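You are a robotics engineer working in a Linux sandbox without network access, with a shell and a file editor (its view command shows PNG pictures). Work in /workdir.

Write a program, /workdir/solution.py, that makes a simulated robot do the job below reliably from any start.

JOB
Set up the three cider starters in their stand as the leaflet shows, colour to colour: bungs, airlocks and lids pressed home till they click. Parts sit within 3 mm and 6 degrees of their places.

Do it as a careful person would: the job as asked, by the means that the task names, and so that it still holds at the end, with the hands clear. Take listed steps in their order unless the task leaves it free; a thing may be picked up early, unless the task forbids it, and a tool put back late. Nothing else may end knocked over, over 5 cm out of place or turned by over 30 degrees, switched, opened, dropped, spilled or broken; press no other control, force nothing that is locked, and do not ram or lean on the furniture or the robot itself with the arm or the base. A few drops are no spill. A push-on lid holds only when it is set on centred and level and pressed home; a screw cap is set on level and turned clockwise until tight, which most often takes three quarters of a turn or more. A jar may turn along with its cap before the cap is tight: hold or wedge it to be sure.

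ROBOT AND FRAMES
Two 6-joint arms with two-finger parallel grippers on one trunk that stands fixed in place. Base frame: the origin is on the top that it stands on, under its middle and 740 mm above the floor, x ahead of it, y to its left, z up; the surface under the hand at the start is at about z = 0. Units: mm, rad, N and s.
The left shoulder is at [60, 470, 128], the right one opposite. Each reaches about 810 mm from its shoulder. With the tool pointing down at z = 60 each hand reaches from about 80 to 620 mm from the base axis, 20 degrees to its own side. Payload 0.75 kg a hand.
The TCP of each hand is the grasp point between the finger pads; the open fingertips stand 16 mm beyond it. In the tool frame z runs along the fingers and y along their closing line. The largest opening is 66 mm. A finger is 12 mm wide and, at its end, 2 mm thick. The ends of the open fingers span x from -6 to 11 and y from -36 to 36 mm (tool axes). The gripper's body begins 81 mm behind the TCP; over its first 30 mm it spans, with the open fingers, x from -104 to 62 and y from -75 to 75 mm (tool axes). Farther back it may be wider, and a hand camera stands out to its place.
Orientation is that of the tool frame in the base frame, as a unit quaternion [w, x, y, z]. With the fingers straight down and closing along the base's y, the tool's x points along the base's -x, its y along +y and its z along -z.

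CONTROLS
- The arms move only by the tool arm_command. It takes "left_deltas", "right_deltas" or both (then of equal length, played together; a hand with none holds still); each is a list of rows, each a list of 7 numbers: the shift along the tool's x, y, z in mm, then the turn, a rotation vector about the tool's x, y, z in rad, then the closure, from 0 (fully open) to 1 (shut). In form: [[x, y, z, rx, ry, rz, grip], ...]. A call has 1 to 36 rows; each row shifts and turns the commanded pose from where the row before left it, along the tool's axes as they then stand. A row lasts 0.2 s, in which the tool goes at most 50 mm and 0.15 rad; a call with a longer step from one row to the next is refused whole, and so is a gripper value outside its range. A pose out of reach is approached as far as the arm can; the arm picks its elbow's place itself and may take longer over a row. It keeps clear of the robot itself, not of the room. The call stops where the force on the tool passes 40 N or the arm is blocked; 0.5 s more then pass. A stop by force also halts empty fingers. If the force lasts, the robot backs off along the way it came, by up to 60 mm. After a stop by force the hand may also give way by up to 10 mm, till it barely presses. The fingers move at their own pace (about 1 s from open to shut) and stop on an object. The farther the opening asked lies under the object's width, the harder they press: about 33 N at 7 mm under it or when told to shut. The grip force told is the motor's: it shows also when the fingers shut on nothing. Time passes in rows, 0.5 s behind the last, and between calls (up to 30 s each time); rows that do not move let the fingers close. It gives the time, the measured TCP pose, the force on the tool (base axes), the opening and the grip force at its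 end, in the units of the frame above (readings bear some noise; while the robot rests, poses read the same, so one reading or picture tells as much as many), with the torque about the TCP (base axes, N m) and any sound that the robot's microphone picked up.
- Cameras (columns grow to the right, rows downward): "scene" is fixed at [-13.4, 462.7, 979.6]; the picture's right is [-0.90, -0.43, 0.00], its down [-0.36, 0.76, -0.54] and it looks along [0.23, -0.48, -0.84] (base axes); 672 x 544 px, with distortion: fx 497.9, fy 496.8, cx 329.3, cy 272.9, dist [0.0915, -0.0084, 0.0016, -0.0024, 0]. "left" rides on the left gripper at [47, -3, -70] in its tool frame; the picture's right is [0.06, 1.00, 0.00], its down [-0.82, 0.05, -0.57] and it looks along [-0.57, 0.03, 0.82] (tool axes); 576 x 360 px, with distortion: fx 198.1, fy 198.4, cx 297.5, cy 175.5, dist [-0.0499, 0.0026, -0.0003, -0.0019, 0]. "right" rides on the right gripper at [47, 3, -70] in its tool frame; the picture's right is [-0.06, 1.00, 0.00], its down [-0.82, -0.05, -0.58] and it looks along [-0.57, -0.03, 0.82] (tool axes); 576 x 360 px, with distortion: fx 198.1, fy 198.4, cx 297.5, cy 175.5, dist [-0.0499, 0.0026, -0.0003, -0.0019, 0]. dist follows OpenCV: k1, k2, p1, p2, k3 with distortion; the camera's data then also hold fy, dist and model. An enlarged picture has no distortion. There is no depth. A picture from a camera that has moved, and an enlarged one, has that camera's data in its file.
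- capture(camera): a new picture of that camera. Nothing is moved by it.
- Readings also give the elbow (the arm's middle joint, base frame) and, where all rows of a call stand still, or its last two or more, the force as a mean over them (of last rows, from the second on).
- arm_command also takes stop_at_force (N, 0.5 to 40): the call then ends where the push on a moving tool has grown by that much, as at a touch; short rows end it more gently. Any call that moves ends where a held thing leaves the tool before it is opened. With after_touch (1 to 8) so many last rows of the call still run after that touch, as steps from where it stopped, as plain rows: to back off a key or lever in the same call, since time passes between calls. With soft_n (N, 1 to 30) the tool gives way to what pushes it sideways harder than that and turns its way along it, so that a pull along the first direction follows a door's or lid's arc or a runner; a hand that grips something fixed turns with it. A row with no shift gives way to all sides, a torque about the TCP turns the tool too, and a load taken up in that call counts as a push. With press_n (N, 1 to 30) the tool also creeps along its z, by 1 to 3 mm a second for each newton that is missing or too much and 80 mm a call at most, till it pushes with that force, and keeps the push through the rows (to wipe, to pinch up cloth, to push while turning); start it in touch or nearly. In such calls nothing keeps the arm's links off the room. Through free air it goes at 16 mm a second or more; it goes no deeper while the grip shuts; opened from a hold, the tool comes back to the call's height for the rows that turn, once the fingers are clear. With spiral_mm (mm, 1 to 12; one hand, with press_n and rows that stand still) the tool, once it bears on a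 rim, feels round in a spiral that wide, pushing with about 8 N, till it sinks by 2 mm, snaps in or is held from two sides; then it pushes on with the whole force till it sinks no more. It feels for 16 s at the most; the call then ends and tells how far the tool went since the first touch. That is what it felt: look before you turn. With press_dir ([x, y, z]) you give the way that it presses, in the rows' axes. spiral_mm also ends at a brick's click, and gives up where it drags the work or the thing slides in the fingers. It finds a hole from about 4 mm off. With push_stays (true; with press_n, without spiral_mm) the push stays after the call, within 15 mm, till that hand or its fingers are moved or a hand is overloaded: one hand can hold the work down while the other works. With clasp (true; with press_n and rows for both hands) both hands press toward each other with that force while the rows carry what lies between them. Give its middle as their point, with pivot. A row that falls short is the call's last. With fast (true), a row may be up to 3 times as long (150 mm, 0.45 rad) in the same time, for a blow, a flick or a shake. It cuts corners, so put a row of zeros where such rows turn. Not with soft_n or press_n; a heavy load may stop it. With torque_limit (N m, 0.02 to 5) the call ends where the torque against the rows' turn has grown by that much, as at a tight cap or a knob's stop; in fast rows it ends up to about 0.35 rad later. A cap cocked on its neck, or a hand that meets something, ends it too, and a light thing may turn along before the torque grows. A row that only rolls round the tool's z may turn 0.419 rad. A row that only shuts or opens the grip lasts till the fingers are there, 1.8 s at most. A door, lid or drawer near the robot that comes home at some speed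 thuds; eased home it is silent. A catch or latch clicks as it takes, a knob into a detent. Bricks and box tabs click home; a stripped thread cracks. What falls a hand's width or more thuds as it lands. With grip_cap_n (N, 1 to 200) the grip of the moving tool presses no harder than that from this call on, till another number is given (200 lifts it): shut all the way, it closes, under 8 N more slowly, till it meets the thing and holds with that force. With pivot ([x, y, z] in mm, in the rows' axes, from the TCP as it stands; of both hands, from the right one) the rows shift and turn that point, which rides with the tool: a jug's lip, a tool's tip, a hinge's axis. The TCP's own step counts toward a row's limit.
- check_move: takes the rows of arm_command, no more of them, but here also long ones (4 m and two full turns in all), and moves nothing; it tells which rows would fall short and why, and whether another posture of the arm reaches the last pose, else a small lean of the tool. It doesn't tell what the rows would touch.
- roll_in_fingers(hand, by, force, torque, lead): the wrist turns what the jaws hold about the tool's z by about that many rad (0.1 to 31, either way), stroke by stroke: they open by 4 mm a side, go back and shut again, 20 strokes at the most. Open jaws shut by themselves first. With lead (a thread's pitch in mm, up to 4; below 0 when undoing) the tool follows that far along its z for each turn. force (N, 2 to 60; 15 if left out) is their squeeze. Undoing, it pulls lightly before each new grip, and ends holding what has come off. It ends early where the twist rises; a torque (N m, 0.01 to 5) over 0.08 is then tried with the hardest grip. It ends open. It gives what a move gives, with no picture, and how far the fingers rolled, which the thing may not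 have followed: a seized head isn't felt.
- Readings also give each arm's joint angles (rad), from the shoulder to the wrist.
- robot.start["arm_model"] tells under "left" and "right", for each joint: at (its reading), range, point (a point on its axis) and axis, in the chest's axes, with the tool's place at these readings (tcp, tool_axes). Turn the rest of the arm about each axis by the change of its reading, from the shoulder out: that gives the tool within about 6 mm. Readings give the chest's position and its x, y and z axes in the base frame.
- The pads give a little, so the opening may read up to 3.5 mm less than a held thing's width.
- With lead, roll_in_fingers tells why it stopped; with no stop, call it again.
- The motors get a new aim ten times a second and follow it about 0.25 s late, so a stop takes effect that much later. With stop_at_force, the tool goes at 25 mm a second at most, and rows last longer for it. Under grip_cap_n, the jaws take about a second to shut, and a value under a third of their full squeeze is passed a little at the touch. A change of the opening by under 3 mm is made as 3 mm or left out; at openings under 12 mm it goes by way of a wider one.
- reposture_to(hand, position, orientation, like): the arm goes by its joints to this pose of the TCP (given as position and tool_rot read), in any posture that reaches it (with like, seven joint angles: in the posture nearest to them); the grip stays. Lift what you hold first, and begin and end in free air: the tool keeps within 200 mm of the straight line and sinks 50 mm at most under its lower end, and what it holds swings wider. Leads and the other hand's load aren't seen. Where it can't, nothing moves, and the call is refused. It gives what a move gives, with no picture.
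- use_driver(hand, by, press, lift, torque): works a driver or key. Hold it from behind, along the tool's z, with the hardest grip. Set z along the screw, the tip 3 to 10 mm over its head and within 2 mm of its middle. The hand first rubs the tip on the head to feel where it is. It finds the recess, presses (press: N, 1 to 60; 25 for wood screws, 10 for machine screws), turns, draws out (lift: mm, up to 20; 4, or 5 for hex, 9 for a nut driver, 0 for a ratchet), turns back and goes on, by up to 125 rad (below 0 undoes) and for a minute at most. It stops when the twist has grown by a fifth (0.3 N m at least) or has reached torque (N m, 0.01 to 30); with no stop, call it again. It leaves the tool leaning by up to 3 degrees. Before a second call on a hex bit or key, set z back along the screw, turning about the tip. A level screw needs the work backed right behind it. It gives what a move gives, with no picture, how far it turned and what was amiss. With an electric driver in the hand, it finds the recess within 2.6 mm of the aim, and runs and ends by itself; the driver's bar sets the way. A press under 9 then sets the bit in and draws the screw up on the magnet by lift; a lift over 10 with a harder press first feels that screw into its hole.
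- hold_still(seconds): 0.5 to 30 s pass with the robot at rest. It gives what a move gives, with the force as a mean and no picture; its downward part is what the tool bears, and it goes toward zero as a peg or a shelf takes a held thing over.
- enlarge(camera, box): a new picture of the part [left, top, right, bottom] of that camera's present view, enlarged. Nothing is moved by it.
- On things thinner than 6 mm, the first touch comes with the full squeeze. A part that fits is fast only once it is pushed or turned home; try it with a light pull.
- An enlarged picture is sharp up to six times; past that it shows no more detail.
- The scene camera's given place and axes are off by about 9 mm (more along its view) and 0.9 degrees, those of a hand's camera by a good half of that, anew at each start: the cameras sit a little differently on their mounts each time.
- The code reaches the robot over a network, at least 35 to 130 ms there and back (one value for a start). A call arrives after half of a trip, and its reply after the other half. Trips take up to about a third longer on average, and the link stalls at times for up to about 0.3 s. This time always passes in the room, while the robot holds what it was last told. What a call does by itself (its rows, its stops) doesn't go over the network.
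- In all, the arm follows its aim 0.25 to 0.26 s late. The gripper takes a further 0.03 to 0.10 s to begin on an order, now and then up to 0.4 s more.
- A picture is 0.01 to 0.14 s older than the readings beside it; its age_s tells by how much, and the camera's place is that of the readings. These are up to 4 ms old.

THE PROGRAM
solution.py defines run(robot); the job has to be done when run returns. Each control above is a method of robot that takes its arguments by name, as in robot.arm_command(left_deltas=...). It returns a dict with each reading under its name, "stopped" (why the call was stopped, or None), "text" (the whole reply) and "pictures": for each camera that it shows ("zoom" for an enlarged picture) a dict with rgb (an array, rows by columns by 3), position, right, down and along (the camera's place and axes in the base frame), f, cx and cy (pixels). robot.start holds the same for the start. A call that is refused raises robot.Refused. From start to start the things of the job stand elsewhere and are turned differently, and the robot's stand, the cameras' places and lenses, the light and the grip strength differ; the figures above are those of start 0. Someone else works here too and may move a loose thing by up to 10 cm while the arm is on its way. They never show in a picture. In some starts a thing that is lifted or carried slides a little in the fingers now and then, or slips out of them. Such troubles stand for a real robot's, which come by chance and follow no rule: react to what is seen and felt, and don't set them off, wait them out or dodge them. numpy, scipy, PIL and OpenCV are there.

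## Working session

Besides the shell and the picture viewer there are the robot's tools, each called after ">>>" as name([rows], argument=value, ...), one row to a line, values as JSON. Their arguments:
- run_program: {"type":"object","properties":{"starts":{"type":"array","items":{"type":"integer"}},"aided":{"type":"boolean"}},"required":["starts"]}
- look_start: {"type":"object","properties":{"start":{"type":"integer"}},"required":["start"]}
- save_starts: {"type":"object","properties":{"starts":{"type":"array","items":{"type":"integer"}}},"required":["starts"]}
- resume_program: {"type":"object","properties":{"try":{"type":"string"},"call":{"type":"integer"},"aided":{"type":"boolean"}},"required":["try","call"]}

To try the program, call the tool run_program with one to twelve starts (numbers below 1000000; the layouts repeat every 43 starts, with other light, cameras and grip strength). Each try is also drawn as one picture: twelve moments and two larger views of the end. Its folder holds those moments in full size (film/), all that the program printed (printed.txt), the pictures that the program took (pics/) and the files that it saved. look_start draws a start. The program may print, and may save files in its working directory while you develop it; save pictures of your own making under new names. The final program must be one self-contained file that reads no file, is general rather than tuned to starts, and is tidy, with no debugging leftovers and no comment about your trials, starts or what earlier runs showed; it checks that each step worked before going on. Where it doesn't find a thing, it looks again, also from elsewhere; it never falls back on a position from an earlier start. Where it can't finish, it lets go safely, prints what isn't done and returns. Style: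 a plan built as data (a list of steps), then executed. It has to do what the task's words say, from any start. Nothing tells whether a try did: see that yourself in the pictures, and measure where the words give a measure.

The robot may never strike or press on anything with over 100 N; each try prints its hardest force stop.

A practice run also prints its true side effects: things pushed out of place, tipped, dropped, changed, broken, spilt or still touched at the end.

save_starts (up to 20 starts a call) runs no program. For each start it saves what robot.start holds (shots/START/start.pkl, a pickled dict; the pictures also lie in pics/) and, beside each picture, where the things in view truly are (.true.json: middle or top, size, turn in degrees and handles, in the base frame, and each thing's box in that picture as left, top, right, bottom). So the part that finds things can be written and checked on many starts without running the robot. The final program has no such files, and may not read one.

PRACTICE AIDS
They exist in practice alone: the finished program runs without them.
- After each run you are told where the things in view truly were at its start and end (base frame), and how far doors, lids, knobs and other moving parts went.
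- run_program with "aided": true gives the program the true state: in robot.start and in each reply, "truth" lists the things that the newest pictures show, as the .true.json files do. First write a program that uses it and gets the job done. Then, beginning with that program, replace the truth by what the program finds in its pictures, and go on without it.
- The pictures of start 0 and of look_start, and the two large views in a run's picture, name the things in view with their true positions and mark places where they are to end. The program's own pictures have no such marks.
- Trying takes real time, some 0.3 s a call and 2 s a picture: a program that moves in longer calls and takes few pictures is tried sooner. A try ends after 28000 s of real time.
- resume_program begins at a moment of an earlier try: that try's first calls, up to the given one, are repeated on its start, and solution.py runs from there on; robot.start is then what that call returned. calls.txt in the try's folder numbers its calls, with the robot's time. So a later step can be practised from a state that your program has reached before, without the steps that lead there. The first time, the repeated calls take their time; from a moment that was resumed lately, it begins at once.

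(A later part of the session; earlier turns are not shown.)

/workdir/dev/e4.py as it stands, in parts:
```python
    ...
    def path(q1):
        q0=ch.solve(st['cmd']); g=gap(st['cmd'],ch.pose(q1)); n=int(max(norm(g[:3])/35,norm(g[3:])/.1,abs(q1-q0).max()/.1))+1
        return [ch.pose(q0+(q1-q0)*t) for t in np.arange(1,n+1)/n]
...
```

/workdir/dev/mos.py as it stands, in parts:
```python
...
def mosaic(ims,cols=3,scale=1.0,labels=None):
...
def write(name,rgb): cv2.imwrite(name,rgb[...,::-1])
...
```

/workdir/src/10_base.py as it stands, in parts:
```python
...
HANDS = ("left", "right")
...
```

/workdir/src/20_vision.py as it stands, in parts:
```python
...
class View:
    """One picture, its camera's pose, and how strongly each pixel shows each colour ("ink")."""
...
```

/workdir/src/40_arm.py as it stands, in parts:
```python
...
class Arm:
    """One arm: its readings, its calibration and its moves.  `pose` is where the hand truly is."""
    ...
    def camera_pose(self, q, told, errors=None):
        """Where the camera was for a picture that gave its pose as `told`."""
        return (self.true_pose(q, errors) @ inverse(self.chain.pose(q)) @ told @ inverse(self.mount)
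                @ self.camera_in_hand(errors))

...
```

>>> run_program(starts=[0,1,2,3,4,5,6,7,8,9,10,11], aided=true)

```text
start 0: the program ran to its end; ended at 75 s after 68 calls; force stops 0; side effects: none; picture: runs/010_start0/film.png
truly, at the start (base frame, mm): bottle stand middle [218.0, -155.0, 16.0], turned -159.0 degrees; yellow starter bottle middle [405.0, 260.0, 61.0], turned -155.0 degrees; float bell middle [454.0, -4.0, 17.0], turned -93.0 degrees; green starter bottle middle [469.0, 162.0, 61.0], turned -68.0 degrees; float bell middle [337.0, -383.0, 17.0], turned 102.0 degrees; red starter bottle middle [89.0, 295.0, 61.0], turned -153.0 degrees; float bell middle [258.0, -553.0, 17.0], turned -107.0 degrees; yellow bung middle [410.0, 55.0, 13.0], turned -137.0 degrees; yellow airlock middle [484.0, -462.0, 17.0], turned 35.0 degrees; yellow airlock lid middle [245.0, -493.0, 6.0], turned -7.0 degrees; green bung middle [219.0, 162.0, 13.0], turned 51.0 degrees; green airlock middle [436.0, -223.0, 17.0], turned -120.0 degrees; green airlock lid middle [260.0, -310.0, 6.0], turned 55.0 degrees; red bung middle [246.0, 93.0, 13.0], turned -117.0 degrees; red airlock middle [269.0, -421.0, 17.0], turned -20.0 degrees; red airlock lid middle [137.0, -338.0, 6.0], turned -44.0 degrees
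truly, at the end (base frame, mm): bottle stand middle [218.0, -155.0, 16.0], turned -159.0 degrees; yellow starter bottle middle [405.0, 260.0, 61.0], turned -155.0 degrees; float bell middle [454.0, -4.0, 17.0], turned -93.0 degrees; green starter bottle middle [469.0, 162.0, 61.0], turned -68.0 degrees; float bell middle [337.0, -383.0, 17.0], turned 102.0 degrees; red starter bottle middle [89.0, 295.0, 61.0], turned -153.0 degrees; float bell middle [258.0, -553.0, 17.0], turned -107.0 degrees; yellow bung middle [410.0, 55.0, 13.0], turned -137.0 degrees; yellow airlock middle [484.0, -462.0, 17.0], turned 35.0 degrees; yellow airlock lid middle [245.0, -493.0, 6.0], turned -7.0 degrees; green bung middle [219.0, 162.0, 13.0], turned 51.0 degrees; green airlock middle [436.0, -223.0, 17.0], turned -120.0 degrees; green airlock lid middle [260.0, -310.0, 6.0], turned 55.0 degrees; red bung middle [246.0, 93.0, 13.0], turned -117.0 degrees; red airlock middle [269.0, -421.0, 17.0], turned -20.0 degrees; red airlock lid middle [137.0, -338.0, 6.0], turned -44.0 degrees

start 1: the program ran to its end; ended at 78 s after 68 calls; force stops 0; side effects: none; picture: runs/010_start1/film.png
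truly, at the start (base frame, mm): bottle stand middle [427.0, 84.0, 16.0], turned 104.0 degrees; yellow starter bottle middle [202.0, 440.0, 61.0], turned -108.0 degrees; float bell middle [193.0, -158.0, 17.0], turned -31.0 degrees; green starter bottle middle [482.0, 324.0, 61.0], turned -84.0 degrees; float bell middle [254.0, -162.0, 17.0], turned 93.0 degrees; red starter bottle middle [217.0, 177.0, 61.0], turned -77.0 degrees; float bell middle [116.0, -181.0, 17.0], turned 76.0 degrees; yellow bung middle [267.0, 265.0, 13.0], turned 164.0 degrees; yellow airlock middle [277.0, -68.0, 17.0], turned -121.0 degrees; yellow airlock lid middle [192.0, -17.0, 6.0], turned 139.0 degrees; green bung middle [218.0, 96.0, 13.0], turned 91.0 degrees; green airlock middle [189.0, -378.0, 17.0], turned -56.0 degrees; green airlock lid middle [502.0, -236.0, 6.0], turned -14.0 degrees; red bung middle [331.0, 324.0, 13.0], turned -106.0 degrees; red airlock middle [333.0, -428.0, 17.0], turned 73.0 degrees; red airlock lid middle [339.0, -183.0, 6.0], turned 134.0 degrees
truly, at the end (base frame, mm): bottle stand middle [427.0, 84.0, 16.0], turned 104.0 degrees; yellow starter bottle middle [202.0, 440.0, 61.0], turned -108.0 degrees; float bell middle [193.0, -158.0, 17.0], turned -31.0 degrees; green starter bottle middle [482.0, 324.0, 61.0], turned -84.0 degrees; float bell middle [254.0, -162.0, 17.0], turned 93.0 degrees; red starter bottle middle [217.0, 177.0, 61.0], turned -77.0 degrees; float bell middle [116.0, -181.0, 17.0], turned 76.0 degrees; yellow bung middle [267.0, 265.0, 13.0], turned 164.0 degrees; yellow airlock middle [277.0, -68.0, 17.0], turned -121.0 degrees; yellow airlock lid middle [192.0, -17.0, 6.0], turned 139.0 degrees; green bung middle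 [218.0, 96.0, 13.0], turned 91.0 degrees; green airlock middle [189.0, -378.0, 17.0], turned -56.0 degrees; green airlock lid middle [502.0, -236.0, 6.0], turned -14.0 degrees; red bung middle [331.0, 324.0, 13.0], turned -106.0 degrees; red airlock middle [333.0, -428.0, 17.0], turned 73.0 degrees; red airlock lid middle [339.0, -183.0, 6.0], turned 134.0 degrees

start 2: the program ran to its end; ended at 81 s after 68 calls; force stops 0; side effects: none; picture: runs/010_start2/film.png
truly, at the start (base frame, mm): bottle stand middle [211.0, 81.0, 16.0], turned 1.0 degrees; yellow starter bottle middle [45.0, 293.0, 61.0], turned -104.0 degrees; float bell middle [120.0, -69.0, 17.0], turned -147.0 degrees; green starter bottle middle [391.0, 194.0, 61.0], turned 73.0 degrees; float bell middle [161.0, -1.0, 17.0], turned -12.0 degrees; red starter bottle middle [312.0, 472.0, 61.0], turned 160.0 degrees; float bell middle [212.0, -89.0, 17.0], turned 137.0 degrees; yellow bung middle [290.0, 275.0, 13.0], turned -20.0 degrees; yellow airlock middle [390.0, -20.0, 17.0], turned 95.0 degrees; yellow airlock lid middle [127.0, -163.0, 6.0], turned 92.0 degrees; green bung middle [270.0, 188.0, 13.0], turned -89.0 degrees; green airlock middle [268.0, -128.0, 17.0], turned 82.0 degrees; green airlock lid middle [507.0, -258.0, 6.0], turned 23.0 degrees; red bung middle [401.0, 280.0, 13.0], turned -21.0 degrees; red airlock middle [171.0, -275.0, 17.0], turned 63.0 degrees; red airlock lid middle [255.0, -362.0, 6.0], turned -136.0 degrees
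truly, at the end (base frame, mm): bottle stand middle [211.0, 81.0, 16.0], turned 1.0 degrees; yellow starter bottle middle [45.0, 293.0, 61.0], turned -104.0 degrees; float bell middle [120.0, -69.0, 17.0], turned -147.0 degrees; green starter bottle middle [391.0, 194.0, 61.0], turned 73.0 degrees; float bell middle [161.0, -1.0, 17.0], turned -12.0 degrees; red starter bottle middle [312.0, 472.0, 61.0], turned 160.0 degrees; float bell middle [212.0, -89.0, 17.0], turned 137.0 degrees; yellow bung middle [290.0, 275.0, 13.0], turned -20.0 degrees; yellow airlock middle [390.0, -20.0, 17.0], turned 95.0 degrees; yellow airlock lid middle [127.0, -163.0, 6.0], turned 92.0 degrees; green bung middle [270.0, 188.0, 13.0], turned -89.0 degrees; green airlock middle [268.0, -128.0, 17.0], turned 82.0 degrees; green airlock lid middle [507.0, -258.0, 6.0], turned 23.0 degrees; red bung middle [401.0, 280.0, 13.0], turned -21.0 degrees; red airlock middle [171.0, -275.0, 17.0], turned 63.0 degrees; red airlock lid middle [255.0, -362.0, 6.0], turned -136.0 degrees

start 3: the program ran to its end; ended at 80 s after 68 calls; force stops 0; side effects: none; picture: runs/010_start3/film.png
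truly, at the start (base frame, mm): bottle stand middle [383.0, 128.0, 16.0], turned -90.0 degrees; yellow starter bottle middle [512.0, 353.0, 61.0], turned -78.0 degrees; float bell middle [463.0, 57.0, 17.0], turned 143.0 degrees; green starter bottle middle [321.0, 586.0, 61.0], turned 124.0 degrees; float bell middle [615.0, -60.0, 17.0], turned -23.0 degrees; red starter bottle middle [599.0, 568.0, 61.0], turned -122.0 degrees; float bell middle [510.0, -177.0, 17.0], turned 35.0 degrees; yellow bung middle [89.0, 332.0, 13.0], turned -25.0 degrees; yellow airlock middle [500.0, -19.0, 17.0], turned 156.0 degrees; yellow airlock lid middle [209.0, 69.0, 6.0], turned 110.0 degrees; green bung middle [270.0, 179.0, 13.0], turned 88.0 degrees; green airlock middle [149.0, -77.0, 17.0], turned 48.0 degrees; green airlock lid middle [278.0, -189.0, 6.0], turned 108.0 degrees; red bung middle [363.0, 466.0, 13.0], turned 134.0 degrees; red airlock middle [183.0, -163.0, 17.0], turned 166.0 degrees; red airlock lid middle [267.0, -26.0, 6.0], turned 102.0 degrees
truly, at the end (base frame, mm): bottle stand middle [383.0, 128.0, 16.0], turned -90.0 degrees; yellow starter bottle middle [512.0, 353.0, 61.0], turned -78.0 degrees; float bell middle [463.0, 57.0, 17.0], turned 143.0 degrees; green starter bottle middle [321.0, 586.0, 61.0], turned 124.0 degrees; float bell middle [615.0, -60.0, 17.0], turned -23.0 degrees; red starter bottle middle [599.0, 568.0, 61.0], turned -122.0 degrees; float bell middle [510.0, -177.0, 17.0], turned 35.0 degrees; yellow bung middle [89.0, 332.0, 13.0], turned -25.0 degrees; yellow airlock middle [500.0, -19.0, 17.0], turned 156.0 degrees; yellow airlock lid middle [209.0, 69.0, 6.0], turned 110.0 degrees; green bung middle [270.0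, 179.0, 13.0], turned 88.0 degrees; green airlock middle [149.0, -77.0, 17.0], turned 48.0 degrees; green airlock lid middle [278.0, -189.0, 6.0], turned 108.0 degrees; red bung middle [363.0, 466.0, 13.0], turned 134.0 degrees; red airlock middle [183.0, -163.0, 17.0], turned 166.0 degrees; red airlock lid middle [267.0, -26.0, 6.0], turned 102.0 degrees

start 4: the program ran to its end; ended at 81 s after 68 calls; force stops 0; side effects: none; picture: runs/010_start4/film.png
truly, at the start (base frame, mm): bottle stand middle [381.0, 190.0, 16.0], turned 82.0 degrees; yellow starter bottle middle [442.0, 533.0, 61.0], turned -147.0 degrees; float bell middle [201.0, 161.0, 17.0], turned 42.0 degrees; green starter bottle middle [477.0, 397.0, 61.0], turned -5.0 degrees; float bell middle [264.0, -175.0, 17.0], turned -33.0 degrees; red starter bottle middle [502.0, 220.0, 61.0], turned 162.0 degrees; float bell middle [496.0, 134.0, 17.0], turned 160.0 degrees; yellow bung middle [282.0, 570.0, 13.0], turned 175.0 degrees; yellow airlock middle [458.0, -25.0, 17.0], turned -62.0 degrees; yellow airlock lid middle [369.0, -20.0, 6.0], turned -67.0 degrees; green bung middle [215.0, 245.0, 13.0], turned 14.0 degrees; green airlock middle [224.0, -18.0, 17.0], turned -2.0 degrees; green airlock lid middle [260.0, 136.0, 6.0], turned -87.0 degrees; red bung middle [311.0, 430.0, 13.0], turned -170.0 degrees; red airlock middle [457.0, -336.0, 17.0], turned 133.0 degrees; red airlock lid middle [324.0, -134.0, 6.0], turned -82.0 degrees
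truly, at the end (base frame, mm): bottle stand middle [381.0, 190.0, 16.0], turned 82.0 degrees; yellow starter bottle middle [442.0, 533.0, 61.0], turned -147.0 degrees; float bell middle [201.0, 161.0, 17.0], turned 42.0 degrees; green starter bottle middle [477.0, 397.0, 61.0], turned -5.0 degrees; float bell middle [264.0, -175.0, 17.0], turned -33.0 degrees; red starter bottle middle [502.0, 220.0, 61.0], turned 162.0 degrees; float bell middle [496.0, 134.0, 17.0], turned 160.0 degrees; yellow bung middle [282.0, 570.0, 13.0], turned 175.0 degrees; yellow airlock middle [458.0, -25.0, 17.0], turned -62.0 degrees; yellow airlock lid middle [369.0, -20.0, 6.0], turned -67.0 degrees; green bung middle [215.0, 245.0, 13.0], turned 14.0 degrees; green airlock middle [224.0, -18.0, 17.0], turned -2.0 degrees; green airlock lid middle [260.0, 136.0, 6.0], turned -87.0 degrees; red bung middle [311.0, 430.0, 13.0], turned -170.0 degrees; red airlock middle [457.0, -336.0, 17.0], turned 133.0 degrees; red airlock lid middle [324.0, -134.0, 6.0], turned -82.0 degrees

start 5: the program ran to its end; ended at 78 s after 68 calls; force stops 0; side effects: none; picture: runs/010_start5/film.png
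truly, at the start (base frame, mm): bottle stand middle [375.0, 86.0, 16.0], turned -90.0 degrees; yellow starter bottle middle [214.0, 419.0, 61.0], turned -145.0 degrees; float bell middle [514.0, -202.0, 17.0], turned 19.0 degrees; green starter bottle middle [472.0, 308.0, 61.0], turned -142.0 degrees; float bell middle [283.0, -296.0, 17.0], turned 11.0 degrees; red starter bottle middle [178.0, 143.0, 61.0], turned -163.0 degrees; float bell middle [247.0, -371.0, 17.0], turned 163.0 degrees; yellow bung middle [325.0, 401.0, 13.0], turned -43.0 degrees; yellow airlock middle [349.0, -118.0, 17.0], turned 50.0 degrees; yellow airlock lid middle [514.0, -116.0, 6.0], turned -179.0 degrees; green bung middle [526.0, 470.0, 13.0], turned -120.0 degrees; green airlock middle [344.0, -206.0, 17.0], turned -104.0 degrees; green airlock lid middle [231.0, -37.0, 6.0], turned 58.0 degrees; red bung middle [469.0, 409.0, 13.0], turned 77.0 degrees; red airlock middle [488.0, 19.0, 17.0], turned -21.0 degrees; red airlock lid middle [317.0, -449.0, 6.0], turned -131.0 degrees
truly, at the end (base frame, mm): bottle stand middle [375.0, 86.0, 16.0], turned -90.0 degrees; yellow starter bottle middle [214.0, 419.0, 61.0], turned -145.0 degrees; float bell middle [514.0, -202.0, 17.0], turned 19.0 degrees; green starter bottle middle [472.0, 308.0, 61.0], turned -142.0 degrees; float bell middle [283.0, -296.0, 17.0], turned 11.0 degrees; red starter bottle middle [178.0, 143.0, 61.0], turned -163.0 degrees; float bell middle [247.0, -371.0, 17.0], turned 163.0 degrees; yellow bung middle [325.0, 401.0, 13.0], turned -43.0 degrees; yellow airlock middle [349.0, -118.0, 17.0], turned 50.0 degrees; yellow airlock lid middle [514.0, -116.0, 6.0], turned -179.0 degrees; green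 bung middle [526.0, 470.0, 13.0], turned -120.0 degrees; green airlock middle [344.0, -206.0, 17.0], turned -104.0 degrees; green airlock lid middle [231.0, -37.0, 6.0], turned 58.0 degrees; red bung middle [469.0, 409.0, 13.0], turned 77.0 degrees; red airlock middle [488.0, 19.0, 17.0], turned -21.0 degrees; red airlock lid middle [317.0, -449.0, 6.0], turned -131.0 degrees

start 6: the program ran to its end; ended at 82 s after 68 calls; force stops 0; side effects: none; picture: runs/010_start6/film.png
truly, at the start (base frame, mm): bottle stand middle [329.0, 21.0, 16.0], turned 177.0 degrees; yellow starter bottle middle [382.0, 321.0, 61.0], turned 145.0 degrees; float bell middle [492.0, -284.0, 17.0], turned -53.0 degrees; green starter bottle middle [95.0, 321.0, 61.0], turned -167.0 degrees; float bell middle [206.0, -206.0, 17.0], turned 150.0 degrees; red starter bottle middle [292.0, 432.0, 61.0], turned -15.0 degrees; float bell middle [181.0, -252.0, 17.0], turned -84.0 degrees; yellow bung middle [418.0, 470.0, 13.0], turned 113.0 degrees; yellow airlock middle [314.0, -192.0, 17.0], turned -110.0 degrees; yellow airlock lid middle [33.0, -182.0, 6.0], turned -73.0 degrees; green bung middle [187.0, 305.0, 13.0], turned 34.0 degrees; green airlock middle [393.0, -113.0, 17.0], turned -84.0 degrees; green airlock lid middle [475.0, -109.0, 6.0], turned -77.0 degrees; red bung middle [181.0, -82.0, 13.0], turned 133.0 degrees; red airlock middle [314.0, -495.0, 17.0], turned 59.0 degrees; red airlock lid middle [264.0, -285.0, 6.0], turned -36.0 degrees
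truly, at the end (base frame, mm): bottle stand middle [329.0, 21.0, 16.0], turned 177.0 degrees; yellow starter bottle middle [382.0, 321.0, 61.0], turned 145.0 degrees; float bell middle [492.0, -284.0, 17.0], turned -53.0 degrees; green starter bottle middle [95.0, 321.0, 61.0], turned -167.0 degrees; red starter bottle middle [292.0, 432.0, 61.0], turned -15.0 degrees; yellow bung middle [418.0, 470.0, 13.0], turned 113.0 degrees; yellow airlock middle [314.0, -192.0, 17.0], turned -110.0 degrees; yellow airlock lid middle [33.0, -182.0, 6.0], turned -73.0 degrees; green bung middle [187.0, 305.0, 13.0], turned 34.0 degrees; green airlock middle [393.0, -113.0, 17.0], turned -84.0 degrees; green airlock lid middle [475.0, -109.0, 6.0], turned -77.0 degrees; red bung middle [181.0, -82.0, 13.0], turned 133.0 degrees; red airlock middle [314.0, -495.0, 17.0], turned 59.0 degrees; red airlock lid middle [264.0, -285.0, 6.0], turned -36.0 degrees; airlock holder middle [390.0, -300.0, 13.0], turned -90.0 degrees

start 7: the program ran to its end; ended at 82 s after 68 calls; force stops 0; side effects: none; picture: runs/010_start7/film.png
truly, at the start (base frame, mm): bottle stand middle [364.0, 39.0, 16.0], turned -88.0 degrees; yellow starter bottle middle [476.0, 218.0, 61.0], turned 89.0 degrees; float bell middle [518.0, -41.0, 17.0], turned -71.0 degrees; green starter bottle middle [497.0, 341.0, 61.0], turned -91.0 degrees; float bell middle [271.0, -420.0, 17.0], turned 46.0 degrees; red starter bottle middle [485.0, 92.0, 61.0], turned 31.0 degrees; float bell middle [252.0, -75.0, 17.0], turned 63.0 degrees; yellow bung middle [365.0, 401.0, 13.0], turned 55.0 degrees; yellow airlock middle [467.0, -24.0, 17.0], turned -97.0 degrees; yellow airlock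 lid middle [524.0, -286.0, 6.0], turned -30.0 degrees; green bung middle [238.0, 299.0, 13.0], turned -52.0 degrees; green airlock middle [222.0, -338.0, 17.0], turned 105.0 degrees; green airlock lid middle [206.0, 157.0, 6.0], turned -32.0 degrees; red bung middle [526.0, 437.0, 13.0], turned -98.0 degrees; red airlock middle [476.0, -110.0, 17.0], turned 103.0 degrees; red airlock lid middle [252.0, 0.0, 6.0], turned 107.0 degrees
truly, at the end (base frame, mm): bottle stand middle [364.0, 39.0, 16.0], turned -88.0 degrees; yellow starter bottle middle [476.0, 218.0, 61.0], turned 89.0 degrees; float bell middle [518.0, -41.0, 17.0], turned -71.0 degrees; green starter bottle middle [497.0, 341.0, 61.0], turned -91.0 degrees; float bell middle [271.0, -420.0, 17.0], turned 46.0 degrees; red starter bottle middle [485.0, 92.0, 61.0], turned 31.0 degrees; float bell middle [252.0, -75.0, 17.0], turned 63.0 degrees; yellow bung middle [365.0, 401.0, 13.0], turned 55.0 degrees; yellow airlock middle [467.0, -24.0, 17.0], turned -97.0 degrees; yellow airlock lid middle [524.0, -286.0, 6.0], turned -30.0 degrees; green bung middle [238.0, 299.0, 13.0], turned -52.0 degrees; green airlock middle [222.0, -338.0, 17.0], turned 105.0 degrees; green airlock lid middle [206.0, 157.0, 6.0], turned -32.0 degrees; red bung middle [526.0, 437.0, 13.0], turned -98.0 degrees; red airlock middle [476.0, -110.0, 17.0], turned 103.0 degrees; red airlock lid middle [252.0, 0.0, 6.0], turned 107.0 degrees

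start 8: the program ran to its end; ended at 83 s after 68 calls; force stops 0; side effects: none; picture: runs/010_start8/film.png
truly, at the start (base frame, mm): bottle stand middle [264.0, 14.0, 16.0], turned 89.0 degrees; yellow starter bottle middle [277.0, 311.0, 61.0], turned -171.0 degrees; float bell middle [182.0, 9.0, 17.0], turned 176.0 degrees; green starter bottle middle [414.0, 239.0, 61.0], turned 64.0 degrees; float bell middle [104.0, -273.0, 17.0], turned -145.0 degrees; red starter bottle middle [377.0, 95.0, 61.0], turned 61.0 degrees; float bell middle [161.0, -359.0, 17.0], turned 112.0 degrees; yellow bung middle [368.0, -44.0, 13.0], turned -160.0 degrees; yellow airlock middle [483.0, -316.0, 17.0], turned -15.0 degrees; yellow airlock lid middle [505.0, -389.0, 6.0], turned 56.0 degrees; green bung middle [22.0, 224.0, 13.0], turned -102.0 degrees; green airlock middle [394.0, -146.0, 17.0], turned -65.0 degrees; green airlock lid middle [34.0, -153.0, 6.0], turned 45.0 degrees; red bung middle [101.0, 307.0, 13.0], turned -21.0 degrees; red airlock middle [198.0, -214.0, 17.0], turned 115.0 degrees; red airlock lid middle [75.0, 57.0, 6.0], turned -3.0 degrees
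truly, at the end (base frame, mm): bottle stand middle [264.0, 14.0, 16.0], turned 89.0 degrees; yellow starter bottle middle [277.0, 311.0, 61.0], turned -171.0 degrees; float bell middle [182.0, 9.0, 17.0], turned 176.0 degrees; green starter bottle middle [414.0, 239.0, 61.0], turned 64.0 degrees; float bell middle [104.0, -273.0, 17.0], turned -145.0 degrees; red starter bottle middle [377.0, 95.0, 61.0], turned 61.0 degrees; float bell middle [161.0, -359.0, 17.0], turned 112.0 degrees; yellow bung middle [368.0, -44.0, 13.0], turned -160.0 degrees; yellow airlock middle [483.0, -316.0, 17.0], turned -15.0 degrees; yellow airlock lid middle [505.0, -389.0, 6.0], turned 56.0 degrees; green bung middle [22.0, 224.0, 13.0], turned -102.0 degrees; green airlock middle [394.0, -146.0, 17.0], turned -65.0 degrees; green airlock lid middle [34.0, -153.0, 6.0], turned 45.0 degrees; red bung middle [101.0, 307.0, 13.0], turned -21.0 degrees; red airlock middle [198.0, -214.0, 17.0], turned 115.0 degrees; red airlock lid middle [75.0, 57.0, 6.0], turned -3.0 degrees

start 9: the program ran to its end; ended at 85 s after 68 calls; force stops 0; side effects: none; picture: runs/010_start9/film.png
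truly, at the start (base frame, mm): bottle stand middle [361.0, 171.0, 16.0], turned -92.0 degrees; yellow starter bottle middle [560.0, 554.0, 61.0], turned 34.0 degrees; float bell middle [233.0, 33.0, 17.0], turned -164.0 degrees; green starter bottle middle [498.0, 117.0, 61.0], turned 58.0 degrees; float bell middle [411.0, -25.0, 17.0], turned -161.0 degrees; red starter bottle middle [475.0, 263.0, 61.0], turned 174.0 degrees; float bell middle [296.0, -16.0, 17.0], turned -79.0 degrees; yellow bung middle [235.0, 216.0, 13.0], turned 99.0 degrees; yellow airlock middle [543.0, -196.0, 17.0], turned -63.0 degrees; yellow airlock lid middle [227.0, -176.0, 6.0], turned 39.0 degrees; green bung middle [263.0, 457.0, 13.0], turned 32.0 degrees; green airlock middle [487.0, -9.0, 17.0], turned 26.0 degrees; green airlock lid middle [367.0, -124.0, 6.0], turned -141.0 degrees; red bung middle [514.0, 407.0, 13.0], turned -75.0 degrees; red airlock middle [348.0, -220.0, 17.0], turned -98.0 degrees; red airlock lid middle [172.0, -326.0, 6.0], turned 125.0 degrees
truly, at the end (base frame, mm): bottle stand middle [361.0, 171.0, 16.0], turned -92.0 degrees; yellow starter bottle middle [560.0, 554.0, 61.0], turned 34.0 degrees; float bell middle [233.0, 33.0, 17.0], turned -164.0 degrees; green starter bottle middle [498.0, 117.0, 61.0], turned 58.0 degrees; float bell middle [411.0, -25.0, 17.0], turned -161.0 degrees; red starter bottle middle [475.0, 263.0, 61.0], turned 174.0 degrees; float bell middle [296.0, -16.0, 17.0], turned -79.0 degrees; yellow bung middle [235.0, 216.0, 13.0], turned 99.0 degrees; yellow airlock middle [543.0, -196.0, 17.0], turned -63.0 degrees; yellow airlock lid middle [227.0, -176.0, 6.0], turned 39.0 degrees; green bung middle [263.0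, 457.0, 13.0], turned 32.0 degrees; green airlock middle [487.0, -9.0, 17.0], turned 26.0 degrees; green airlock lid middle [367.0, -124.0, 6.0], turned -141.0 degrees; red bung middle [514.0, 407.0, 13.0], turned -75.0 degrees; red airlock middle [348.0, -220.0, 17.0], turned -98.0 degrees; red airlock lid middle [172.0, -326.0, 6.0], turned 125.0 degrees

start 10: the program ran to its end; ended at 82 s after 68 calls; force stops 0; side effects: none; picture: runs/010_start10/film.png
truly, at the start (base frame, mm): bottle stand middle [308.0, 69.0, 16.0], turned 179.0 degrees; yellow starter bottle middle [557.0, 329.0, 61.0], turned 89.0 degrees; float bell middle [343.0, -214.0, 17.0], turned -173.0 degrees; green starter bottle middle [263.0, 374.0, 61.0], turned -121.0 degrees; float bell middle [363.0, -274.0, 17.0], turned -43.0 degrees; red starter bottle middle [416.0, 422.0, 61.0], turned -100.0 degrees; float bell middle [176.0, -8.0, 17.0], turned -93.0 degrees; yellow bung middle [274.0, 505.0, 13.0], turned -32.0 degrees; yellow airlock middle [378.0, -397.0, 17.0], turned -115.0 degrees; yellow airlock lid middle [254.0, -204.0, 6.0], turned -36.0 degrees; green bung middle [120.0, 202.0, 13.0], turned 151.0 degrees; green airlock middle [357.0, -64.0, 17.0], turned -24.0 degrees; green airlock lid middle [353.0, -148.0, 6.0], turned -89.0 degrees; red bung middle [219.0, 276.0, 13.0], turned 29.0 degrees; red airlock middle [312.0, -302.0, 17.0], turned -85.0 degrees; red airlock lid middle [164.0, -295.0, 6.0], turned 134.0 degrees
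truly, at the end (base frame, mm): bottle stand middle [308.0, 69.0, 16.0], turned 179.0 degrees; yellow starter bottle middle [557.0, 329.0, 61.0], turned 89.0 degrees; float bell middle [343.0, -214.0, 17.0], turned -173.0 degrees; green starter bottle middle [263.0, 374.0, 61.0], turned -121.0 degrees; float bell middle [363.0, -274.0, 17.0], turned -43.0 degrees; red starter bottle middle [416.0, 422.0, 61.0], turned -100.0 degrees; float bell middle [176.0, -8.0, 17.0], turned -93.0 degrees; yellow bung middle [274.0, 505.0, 13.0], turned -32.0 degrees; yellow airlock middle [378.0, -397.0, 17.0], turned -115.0 degrees; yellow airlock lid middle [254.0, -204.0, 6.0], turned -36.0 degrees; green bung middle [120.0, 202.0, 13.0], turned 151.0 degrees; green airlock middle [357.0, -64.0, 17.0], turned -24.0 degrees; green airlock lid middle [353.0, -148.0, 6.0], turned -89.0 degrees; red bung middle [219.0, 276.0, 13.0], turned 29.0 degrees; red airlock middle [312.0, -302.0, 17.0], turned -85.0 degrees; red airlock lid middle [164.0, -295.0, 6.0], turned 134.0 degrees

start 11: the program ran to its end; ended at 83 s after 68 calls; force stops 0; side effects: none; picture: runs/010_start11/film.png
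truly, at the start (base frame, mm): bottle stand middle [380.0, 150.0, 16.0], turned -90.0 degrees; yellow starter bottle middle [293.0, 445.0, 61.0], turned 175.0 degrees; float bell middle [539.0, -148.0, 17.0], turned 122.0 degrees; green starter bottle middle [582.0, 479.0, 61.0], turned -169.0 degrees; float bell middle [531.0, -256.0, 17.0], turned -6.0 degrees; red starter bottle middle [488.0, 180.0, 61.0], turned -92.0 degrees; float bell middle [196.0, -219.0, 17.0], turned -8.0 degrees; yellow bung middle [247.0, 138.0, 13.0], turned -157.0 degrees; yellow airlock middle [480.0, -162.0, 17.0], turned -86.0 degrees; yellow airlock lid middle [125.0, -153.0, 6.0], turned 54.0 degrees; green bung middle [274.0, 248.0, 13.0], turned -25.0 degrees; green airlock middle [118.0, -17.0, 17.0], turned -15.0 degrees; green airlock lid middle [282.0, 29.0, 6.0], turned 85.0 degrees; red bung middle [303.0, 595.0, 13.0], turned -175.0 degrees; red airlock middle [511.0, -11.0, 17.0], turned 87.0 degrees; red airlock lid middle [150.0, 119.0, 6.0], turned -121.0 degrees
truly, at the end (base frame, mm): bottle stand middle [380.0, 150.0, 16.0], turned -90.0 degrees; yellow starter bottle middle [293.0, 445.0, 61.0], turned 175.0 degrees; float bell middle [539.0, -148.0, 17.0], turned 122.0 degrees; green starter bottle middle [582.0, 479.0, 61.0], turned -169.0 degrees; float bell middle [531.0, -256.0, 17.0], turned -6.0 degrees; red starter bottle middle [488.0, 180.0, 61.0], turned -92.0 degrees; float bell middle [196.0, -219.0, 17.0], turned -8.0 degrees; yellow bung middle [247.0, 138.0, 13.0], turned -157.0 degrees; yellow airlock middle [480.0, -162.0, 17.0], turned -86.0 degrees; yellow airlock lid middle [125.0, -153.0, 6.0], turned 54.0 degrees; green bung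 middle [274.0, 248.0, 13.0], turned -25.0 degrees; green airlock middle [118.0, -17.0, 17.0], turned -15.0 degrees; green airlock lid middle [282.0, 29.0, 6.0], turned 85.0 degrees; red bung middle [303.0, 595.0, 13.0], turned -175.0 degrees; red airlock middle [511.0, -11.0, 17.0], turned 87.0 degrees; red airlock lid middle [150.0, 119.0, 6.0], turned -121.0 degrees
```

```bash
cd /workdir && cat dev/mos.py && python3 dev/mos.py runs/010_start0/log.pkl "list(range(24))" 4 0.8
```

```text
import sys, pickle, numpy as np, cv2
def mosaic(ims,cols=3,scale=1.0,labels=None):
    H=max(i.shape[0] for i in ims); W=max(i.shape[1] for i in ims)
    rows=(len(ims)+cols-1)//cols
    M=np.zeros((rows*H,cols*W,3),np.uint8)
    for k,i in enumerate(ims):
        y,x=(k//cols)*H,(k%cols)*W
        M[y:y+i.shape[0],x:x+i.shape[1]]=i
        cv2.putText(M,str(k if labels is None else labels[k]),(x+4,y+18),0,0.55,(0,255,255),2)
    if scale!=1: M=cv2.resize(M,None,fx=scale,fy=scale,interpolation=cv2.INTER_AREA)
    return M
def write(name,rgb): cv2.imwrite(name,rgb[...,::-1])
if __name__=='__main__':
    L=pickle.load(open(sys.argv[1],'rb'))['log']
    idx=eval(sys.argv[2]); cols=int(sys.argv[3]) if len(sys.argv)>3 else 3; sc=float(sys.argv[4]) if len(sys.argv)>4 else 1
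    idx=[i for i in idx if i<len(L)]
    write('/tmp/m.png',mosaic([L[i]['pic']['rgb'] for i in idx],cols,sc,[f"{i} {L[i]['tag']}" for i in idx]))
```

View /tmp/m.png

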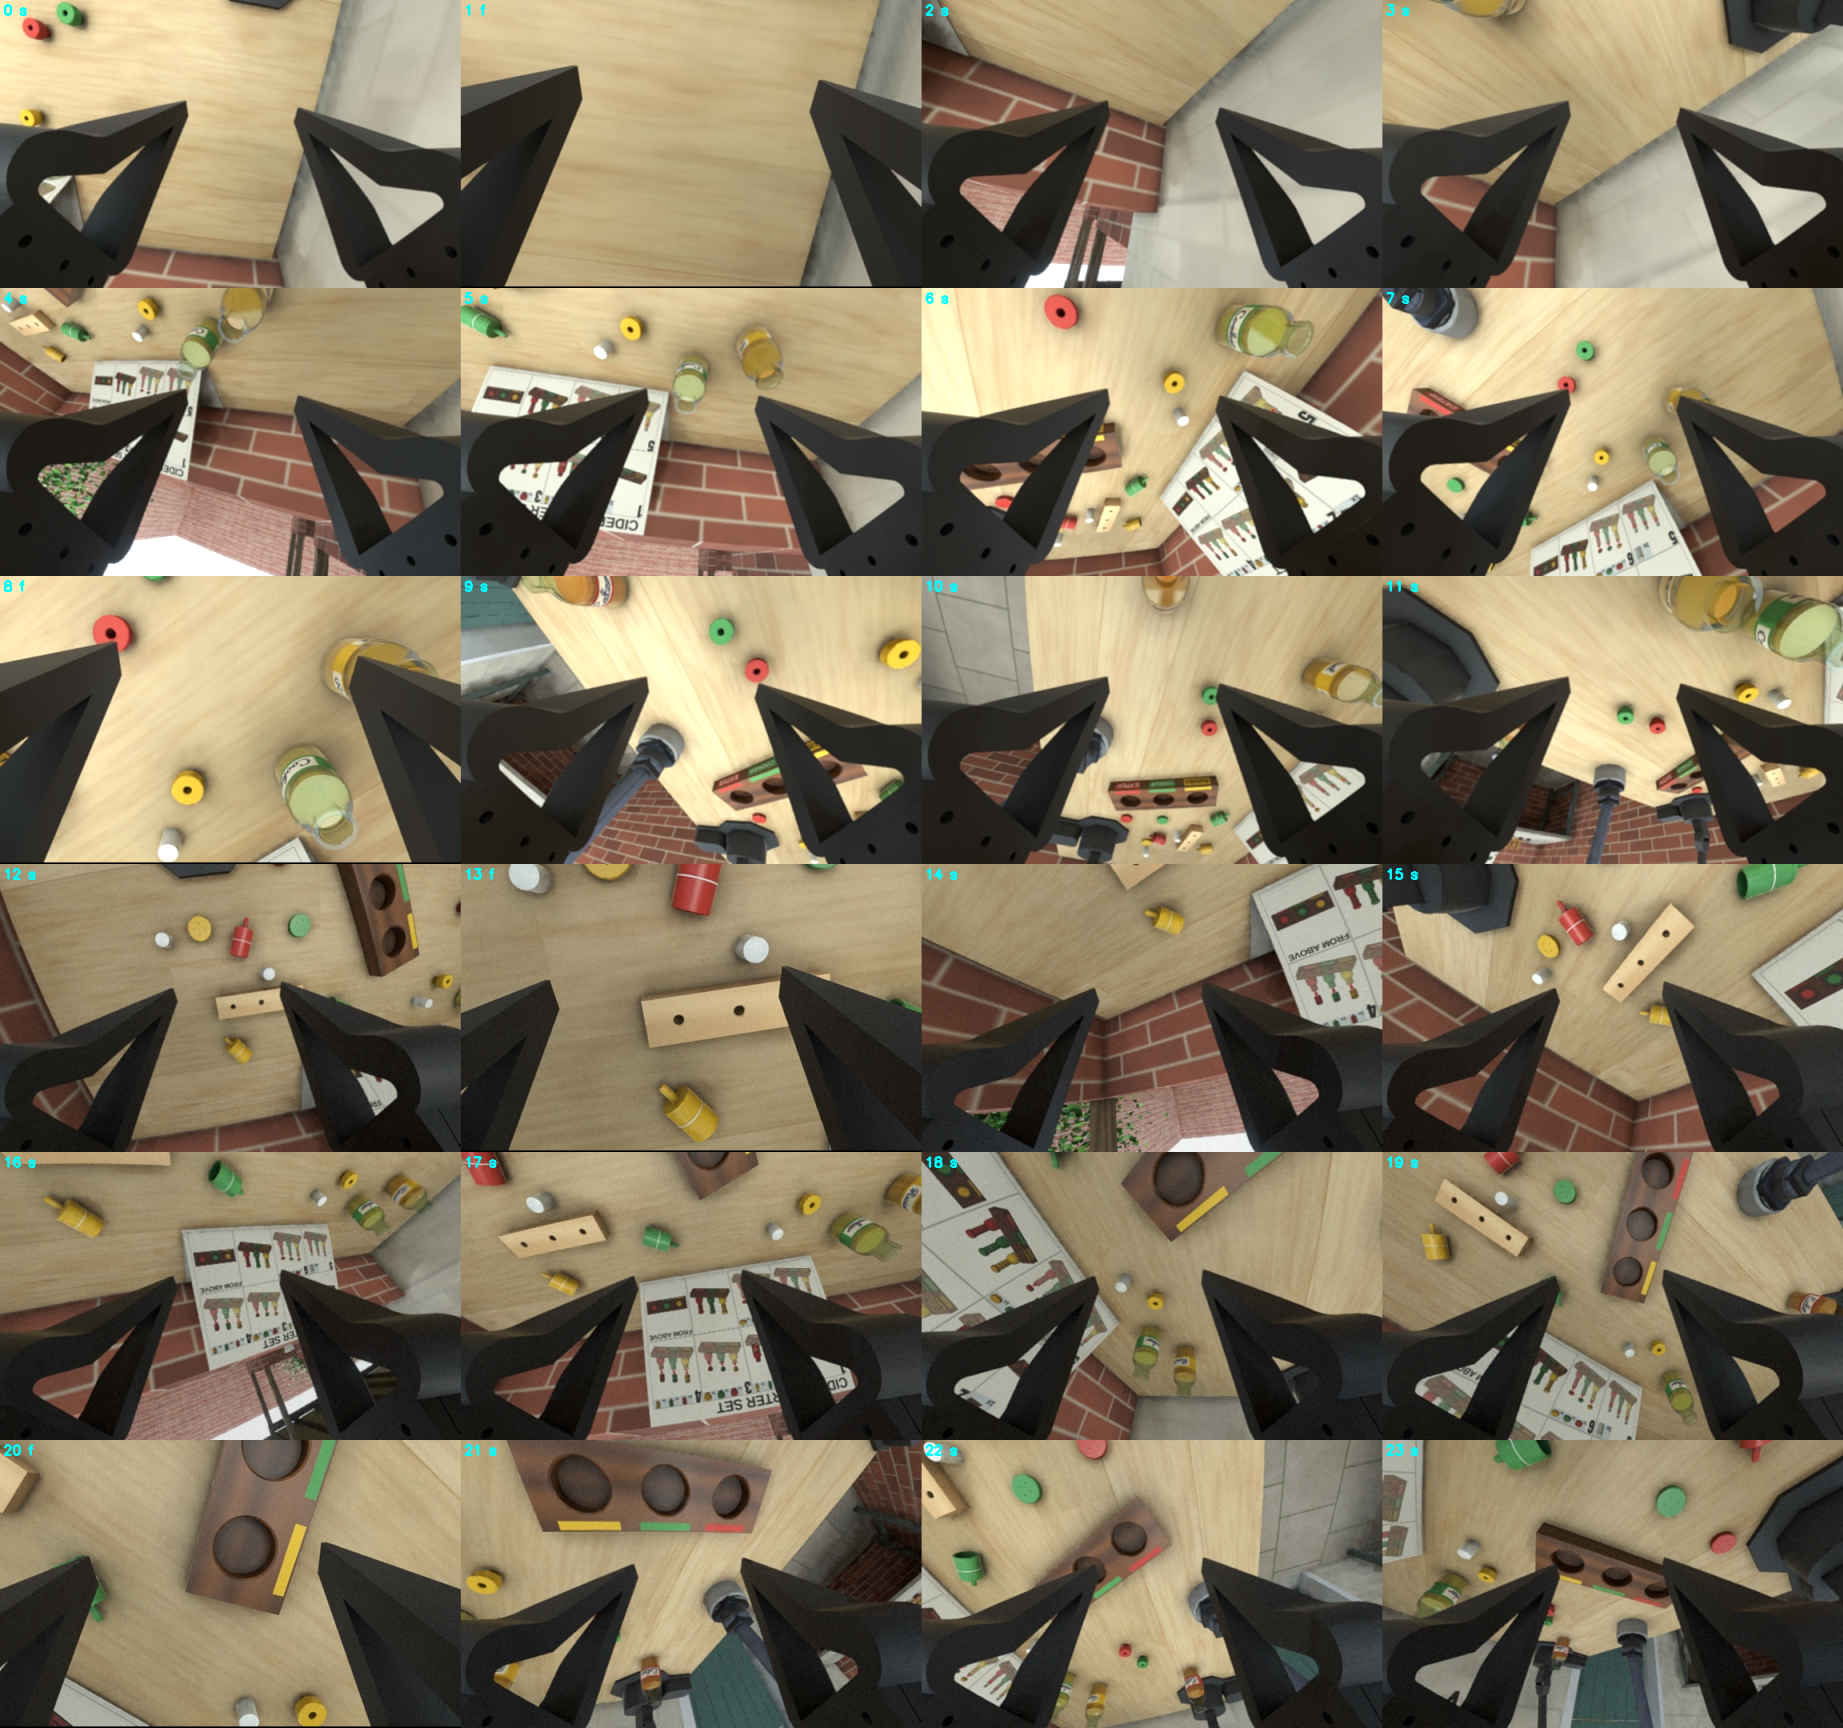

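```bash
cd /workdir && cat > dev/lib.py <<'EOF'
import sys, pickle, glob, time, numpy as np, cv2
sys.path.insert(0,'/workdir/dev')
from mos import mosaic, write
for _f in sorted(glob.glob('/workdir/src/*.py')):
    exec(compile(open(_f).read(),_f,'exec'))
class FakeRobot:
    def __init__(s,start): s.start=start
def load(path):
    D=pickle.load(open(path,'rb')); robot=FakeRobot(D['start'])
    arms={h:Arm(robot,h) for h in HANDS}; views=[]
    for e in D['log']:
        v=View(e['pic']); a=arms[e['cam']]
        v.arm,v.q,v.tag,v.opening=a,e['q'],e['tag'],e['w']; v.pose=a.camera_pose(v.q,v.told); views.append(v)
    return robot,arms,views
def inkpic(v):
    im=np.zeros(v.rgb.shape,np.float32)
    for n,c in dict(table=(70,60,40),wood=(120,60,0),dark=(0,0,90),white=(255,255,255),red=(255,0,0),green=(0,255,0),yellow=(255,255,0)).items():
        w=v.ink[n][...,None]/255.; im=im*(1-w)+w*np.array(c)
    return im.astype(np.uint8)
EOF
cat > /tmp/t.py <<'EOF'
exec(open('/workdir/dev/lib.py').read())
ims=[]
for s,i in [(0,6),(0,9),(0,19),(1,7),(2,19),(3,7),(4,19),(5,9),(6,21),(7,7),(8,19),(9,6),(10,22),(11,19)]:
    r,a,V=load(f'runs/010_start{s}/log.pkl'); ims+=[V[i].rgb,inkpic(V[i])]; print(s,i,V[i].light)
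write('/tmp/m.png',mosaic(ims,4,0.8))
EOF
python3 /tmp/t.py
```

```text
0 6 [ 9.5758758e-02 -2.4968985e-01  2.0428082e+02]
0 9 [ 8.8119224e-02 -2.4309483e-01  2.1864511e+02]
0 19 [ 1.0109545e-01 -2.5526828e-01  1.4612633e+02]
1 7 [ 1.3978307e-01 -2.4193743e-01  1.5126158e+02]
2 19 [ 1.0546618e-01 -2.1171907e-01  1.4668272e+02]
3 7 [  0.17978     -0.28031722 142.27646   ]
4 19 [ 1.3441266e-01 -2.3216413e-01  1.4757707e+02]
5 9 [ 1.1821395e-01 -2.8276119e-01  1.4961258e+02]
6 21 [ 1.4185771e-01 -2.4032357e-01  1.8051277e+02]
7 7 [  0.17380849  -0.3176617  157.19873   ]
8 19 [  0.16774344  -0.29007062 157.91133   ]
9 6 [ 1.6652797e-01 -2.9863149e-01  1.7152727e+02]
10 22 [ 1.2744072e-01 -2.6444247e-01  1.9594637e+02]
11 19 [  0.18840058  -0.30019093 177.68643   ]
```

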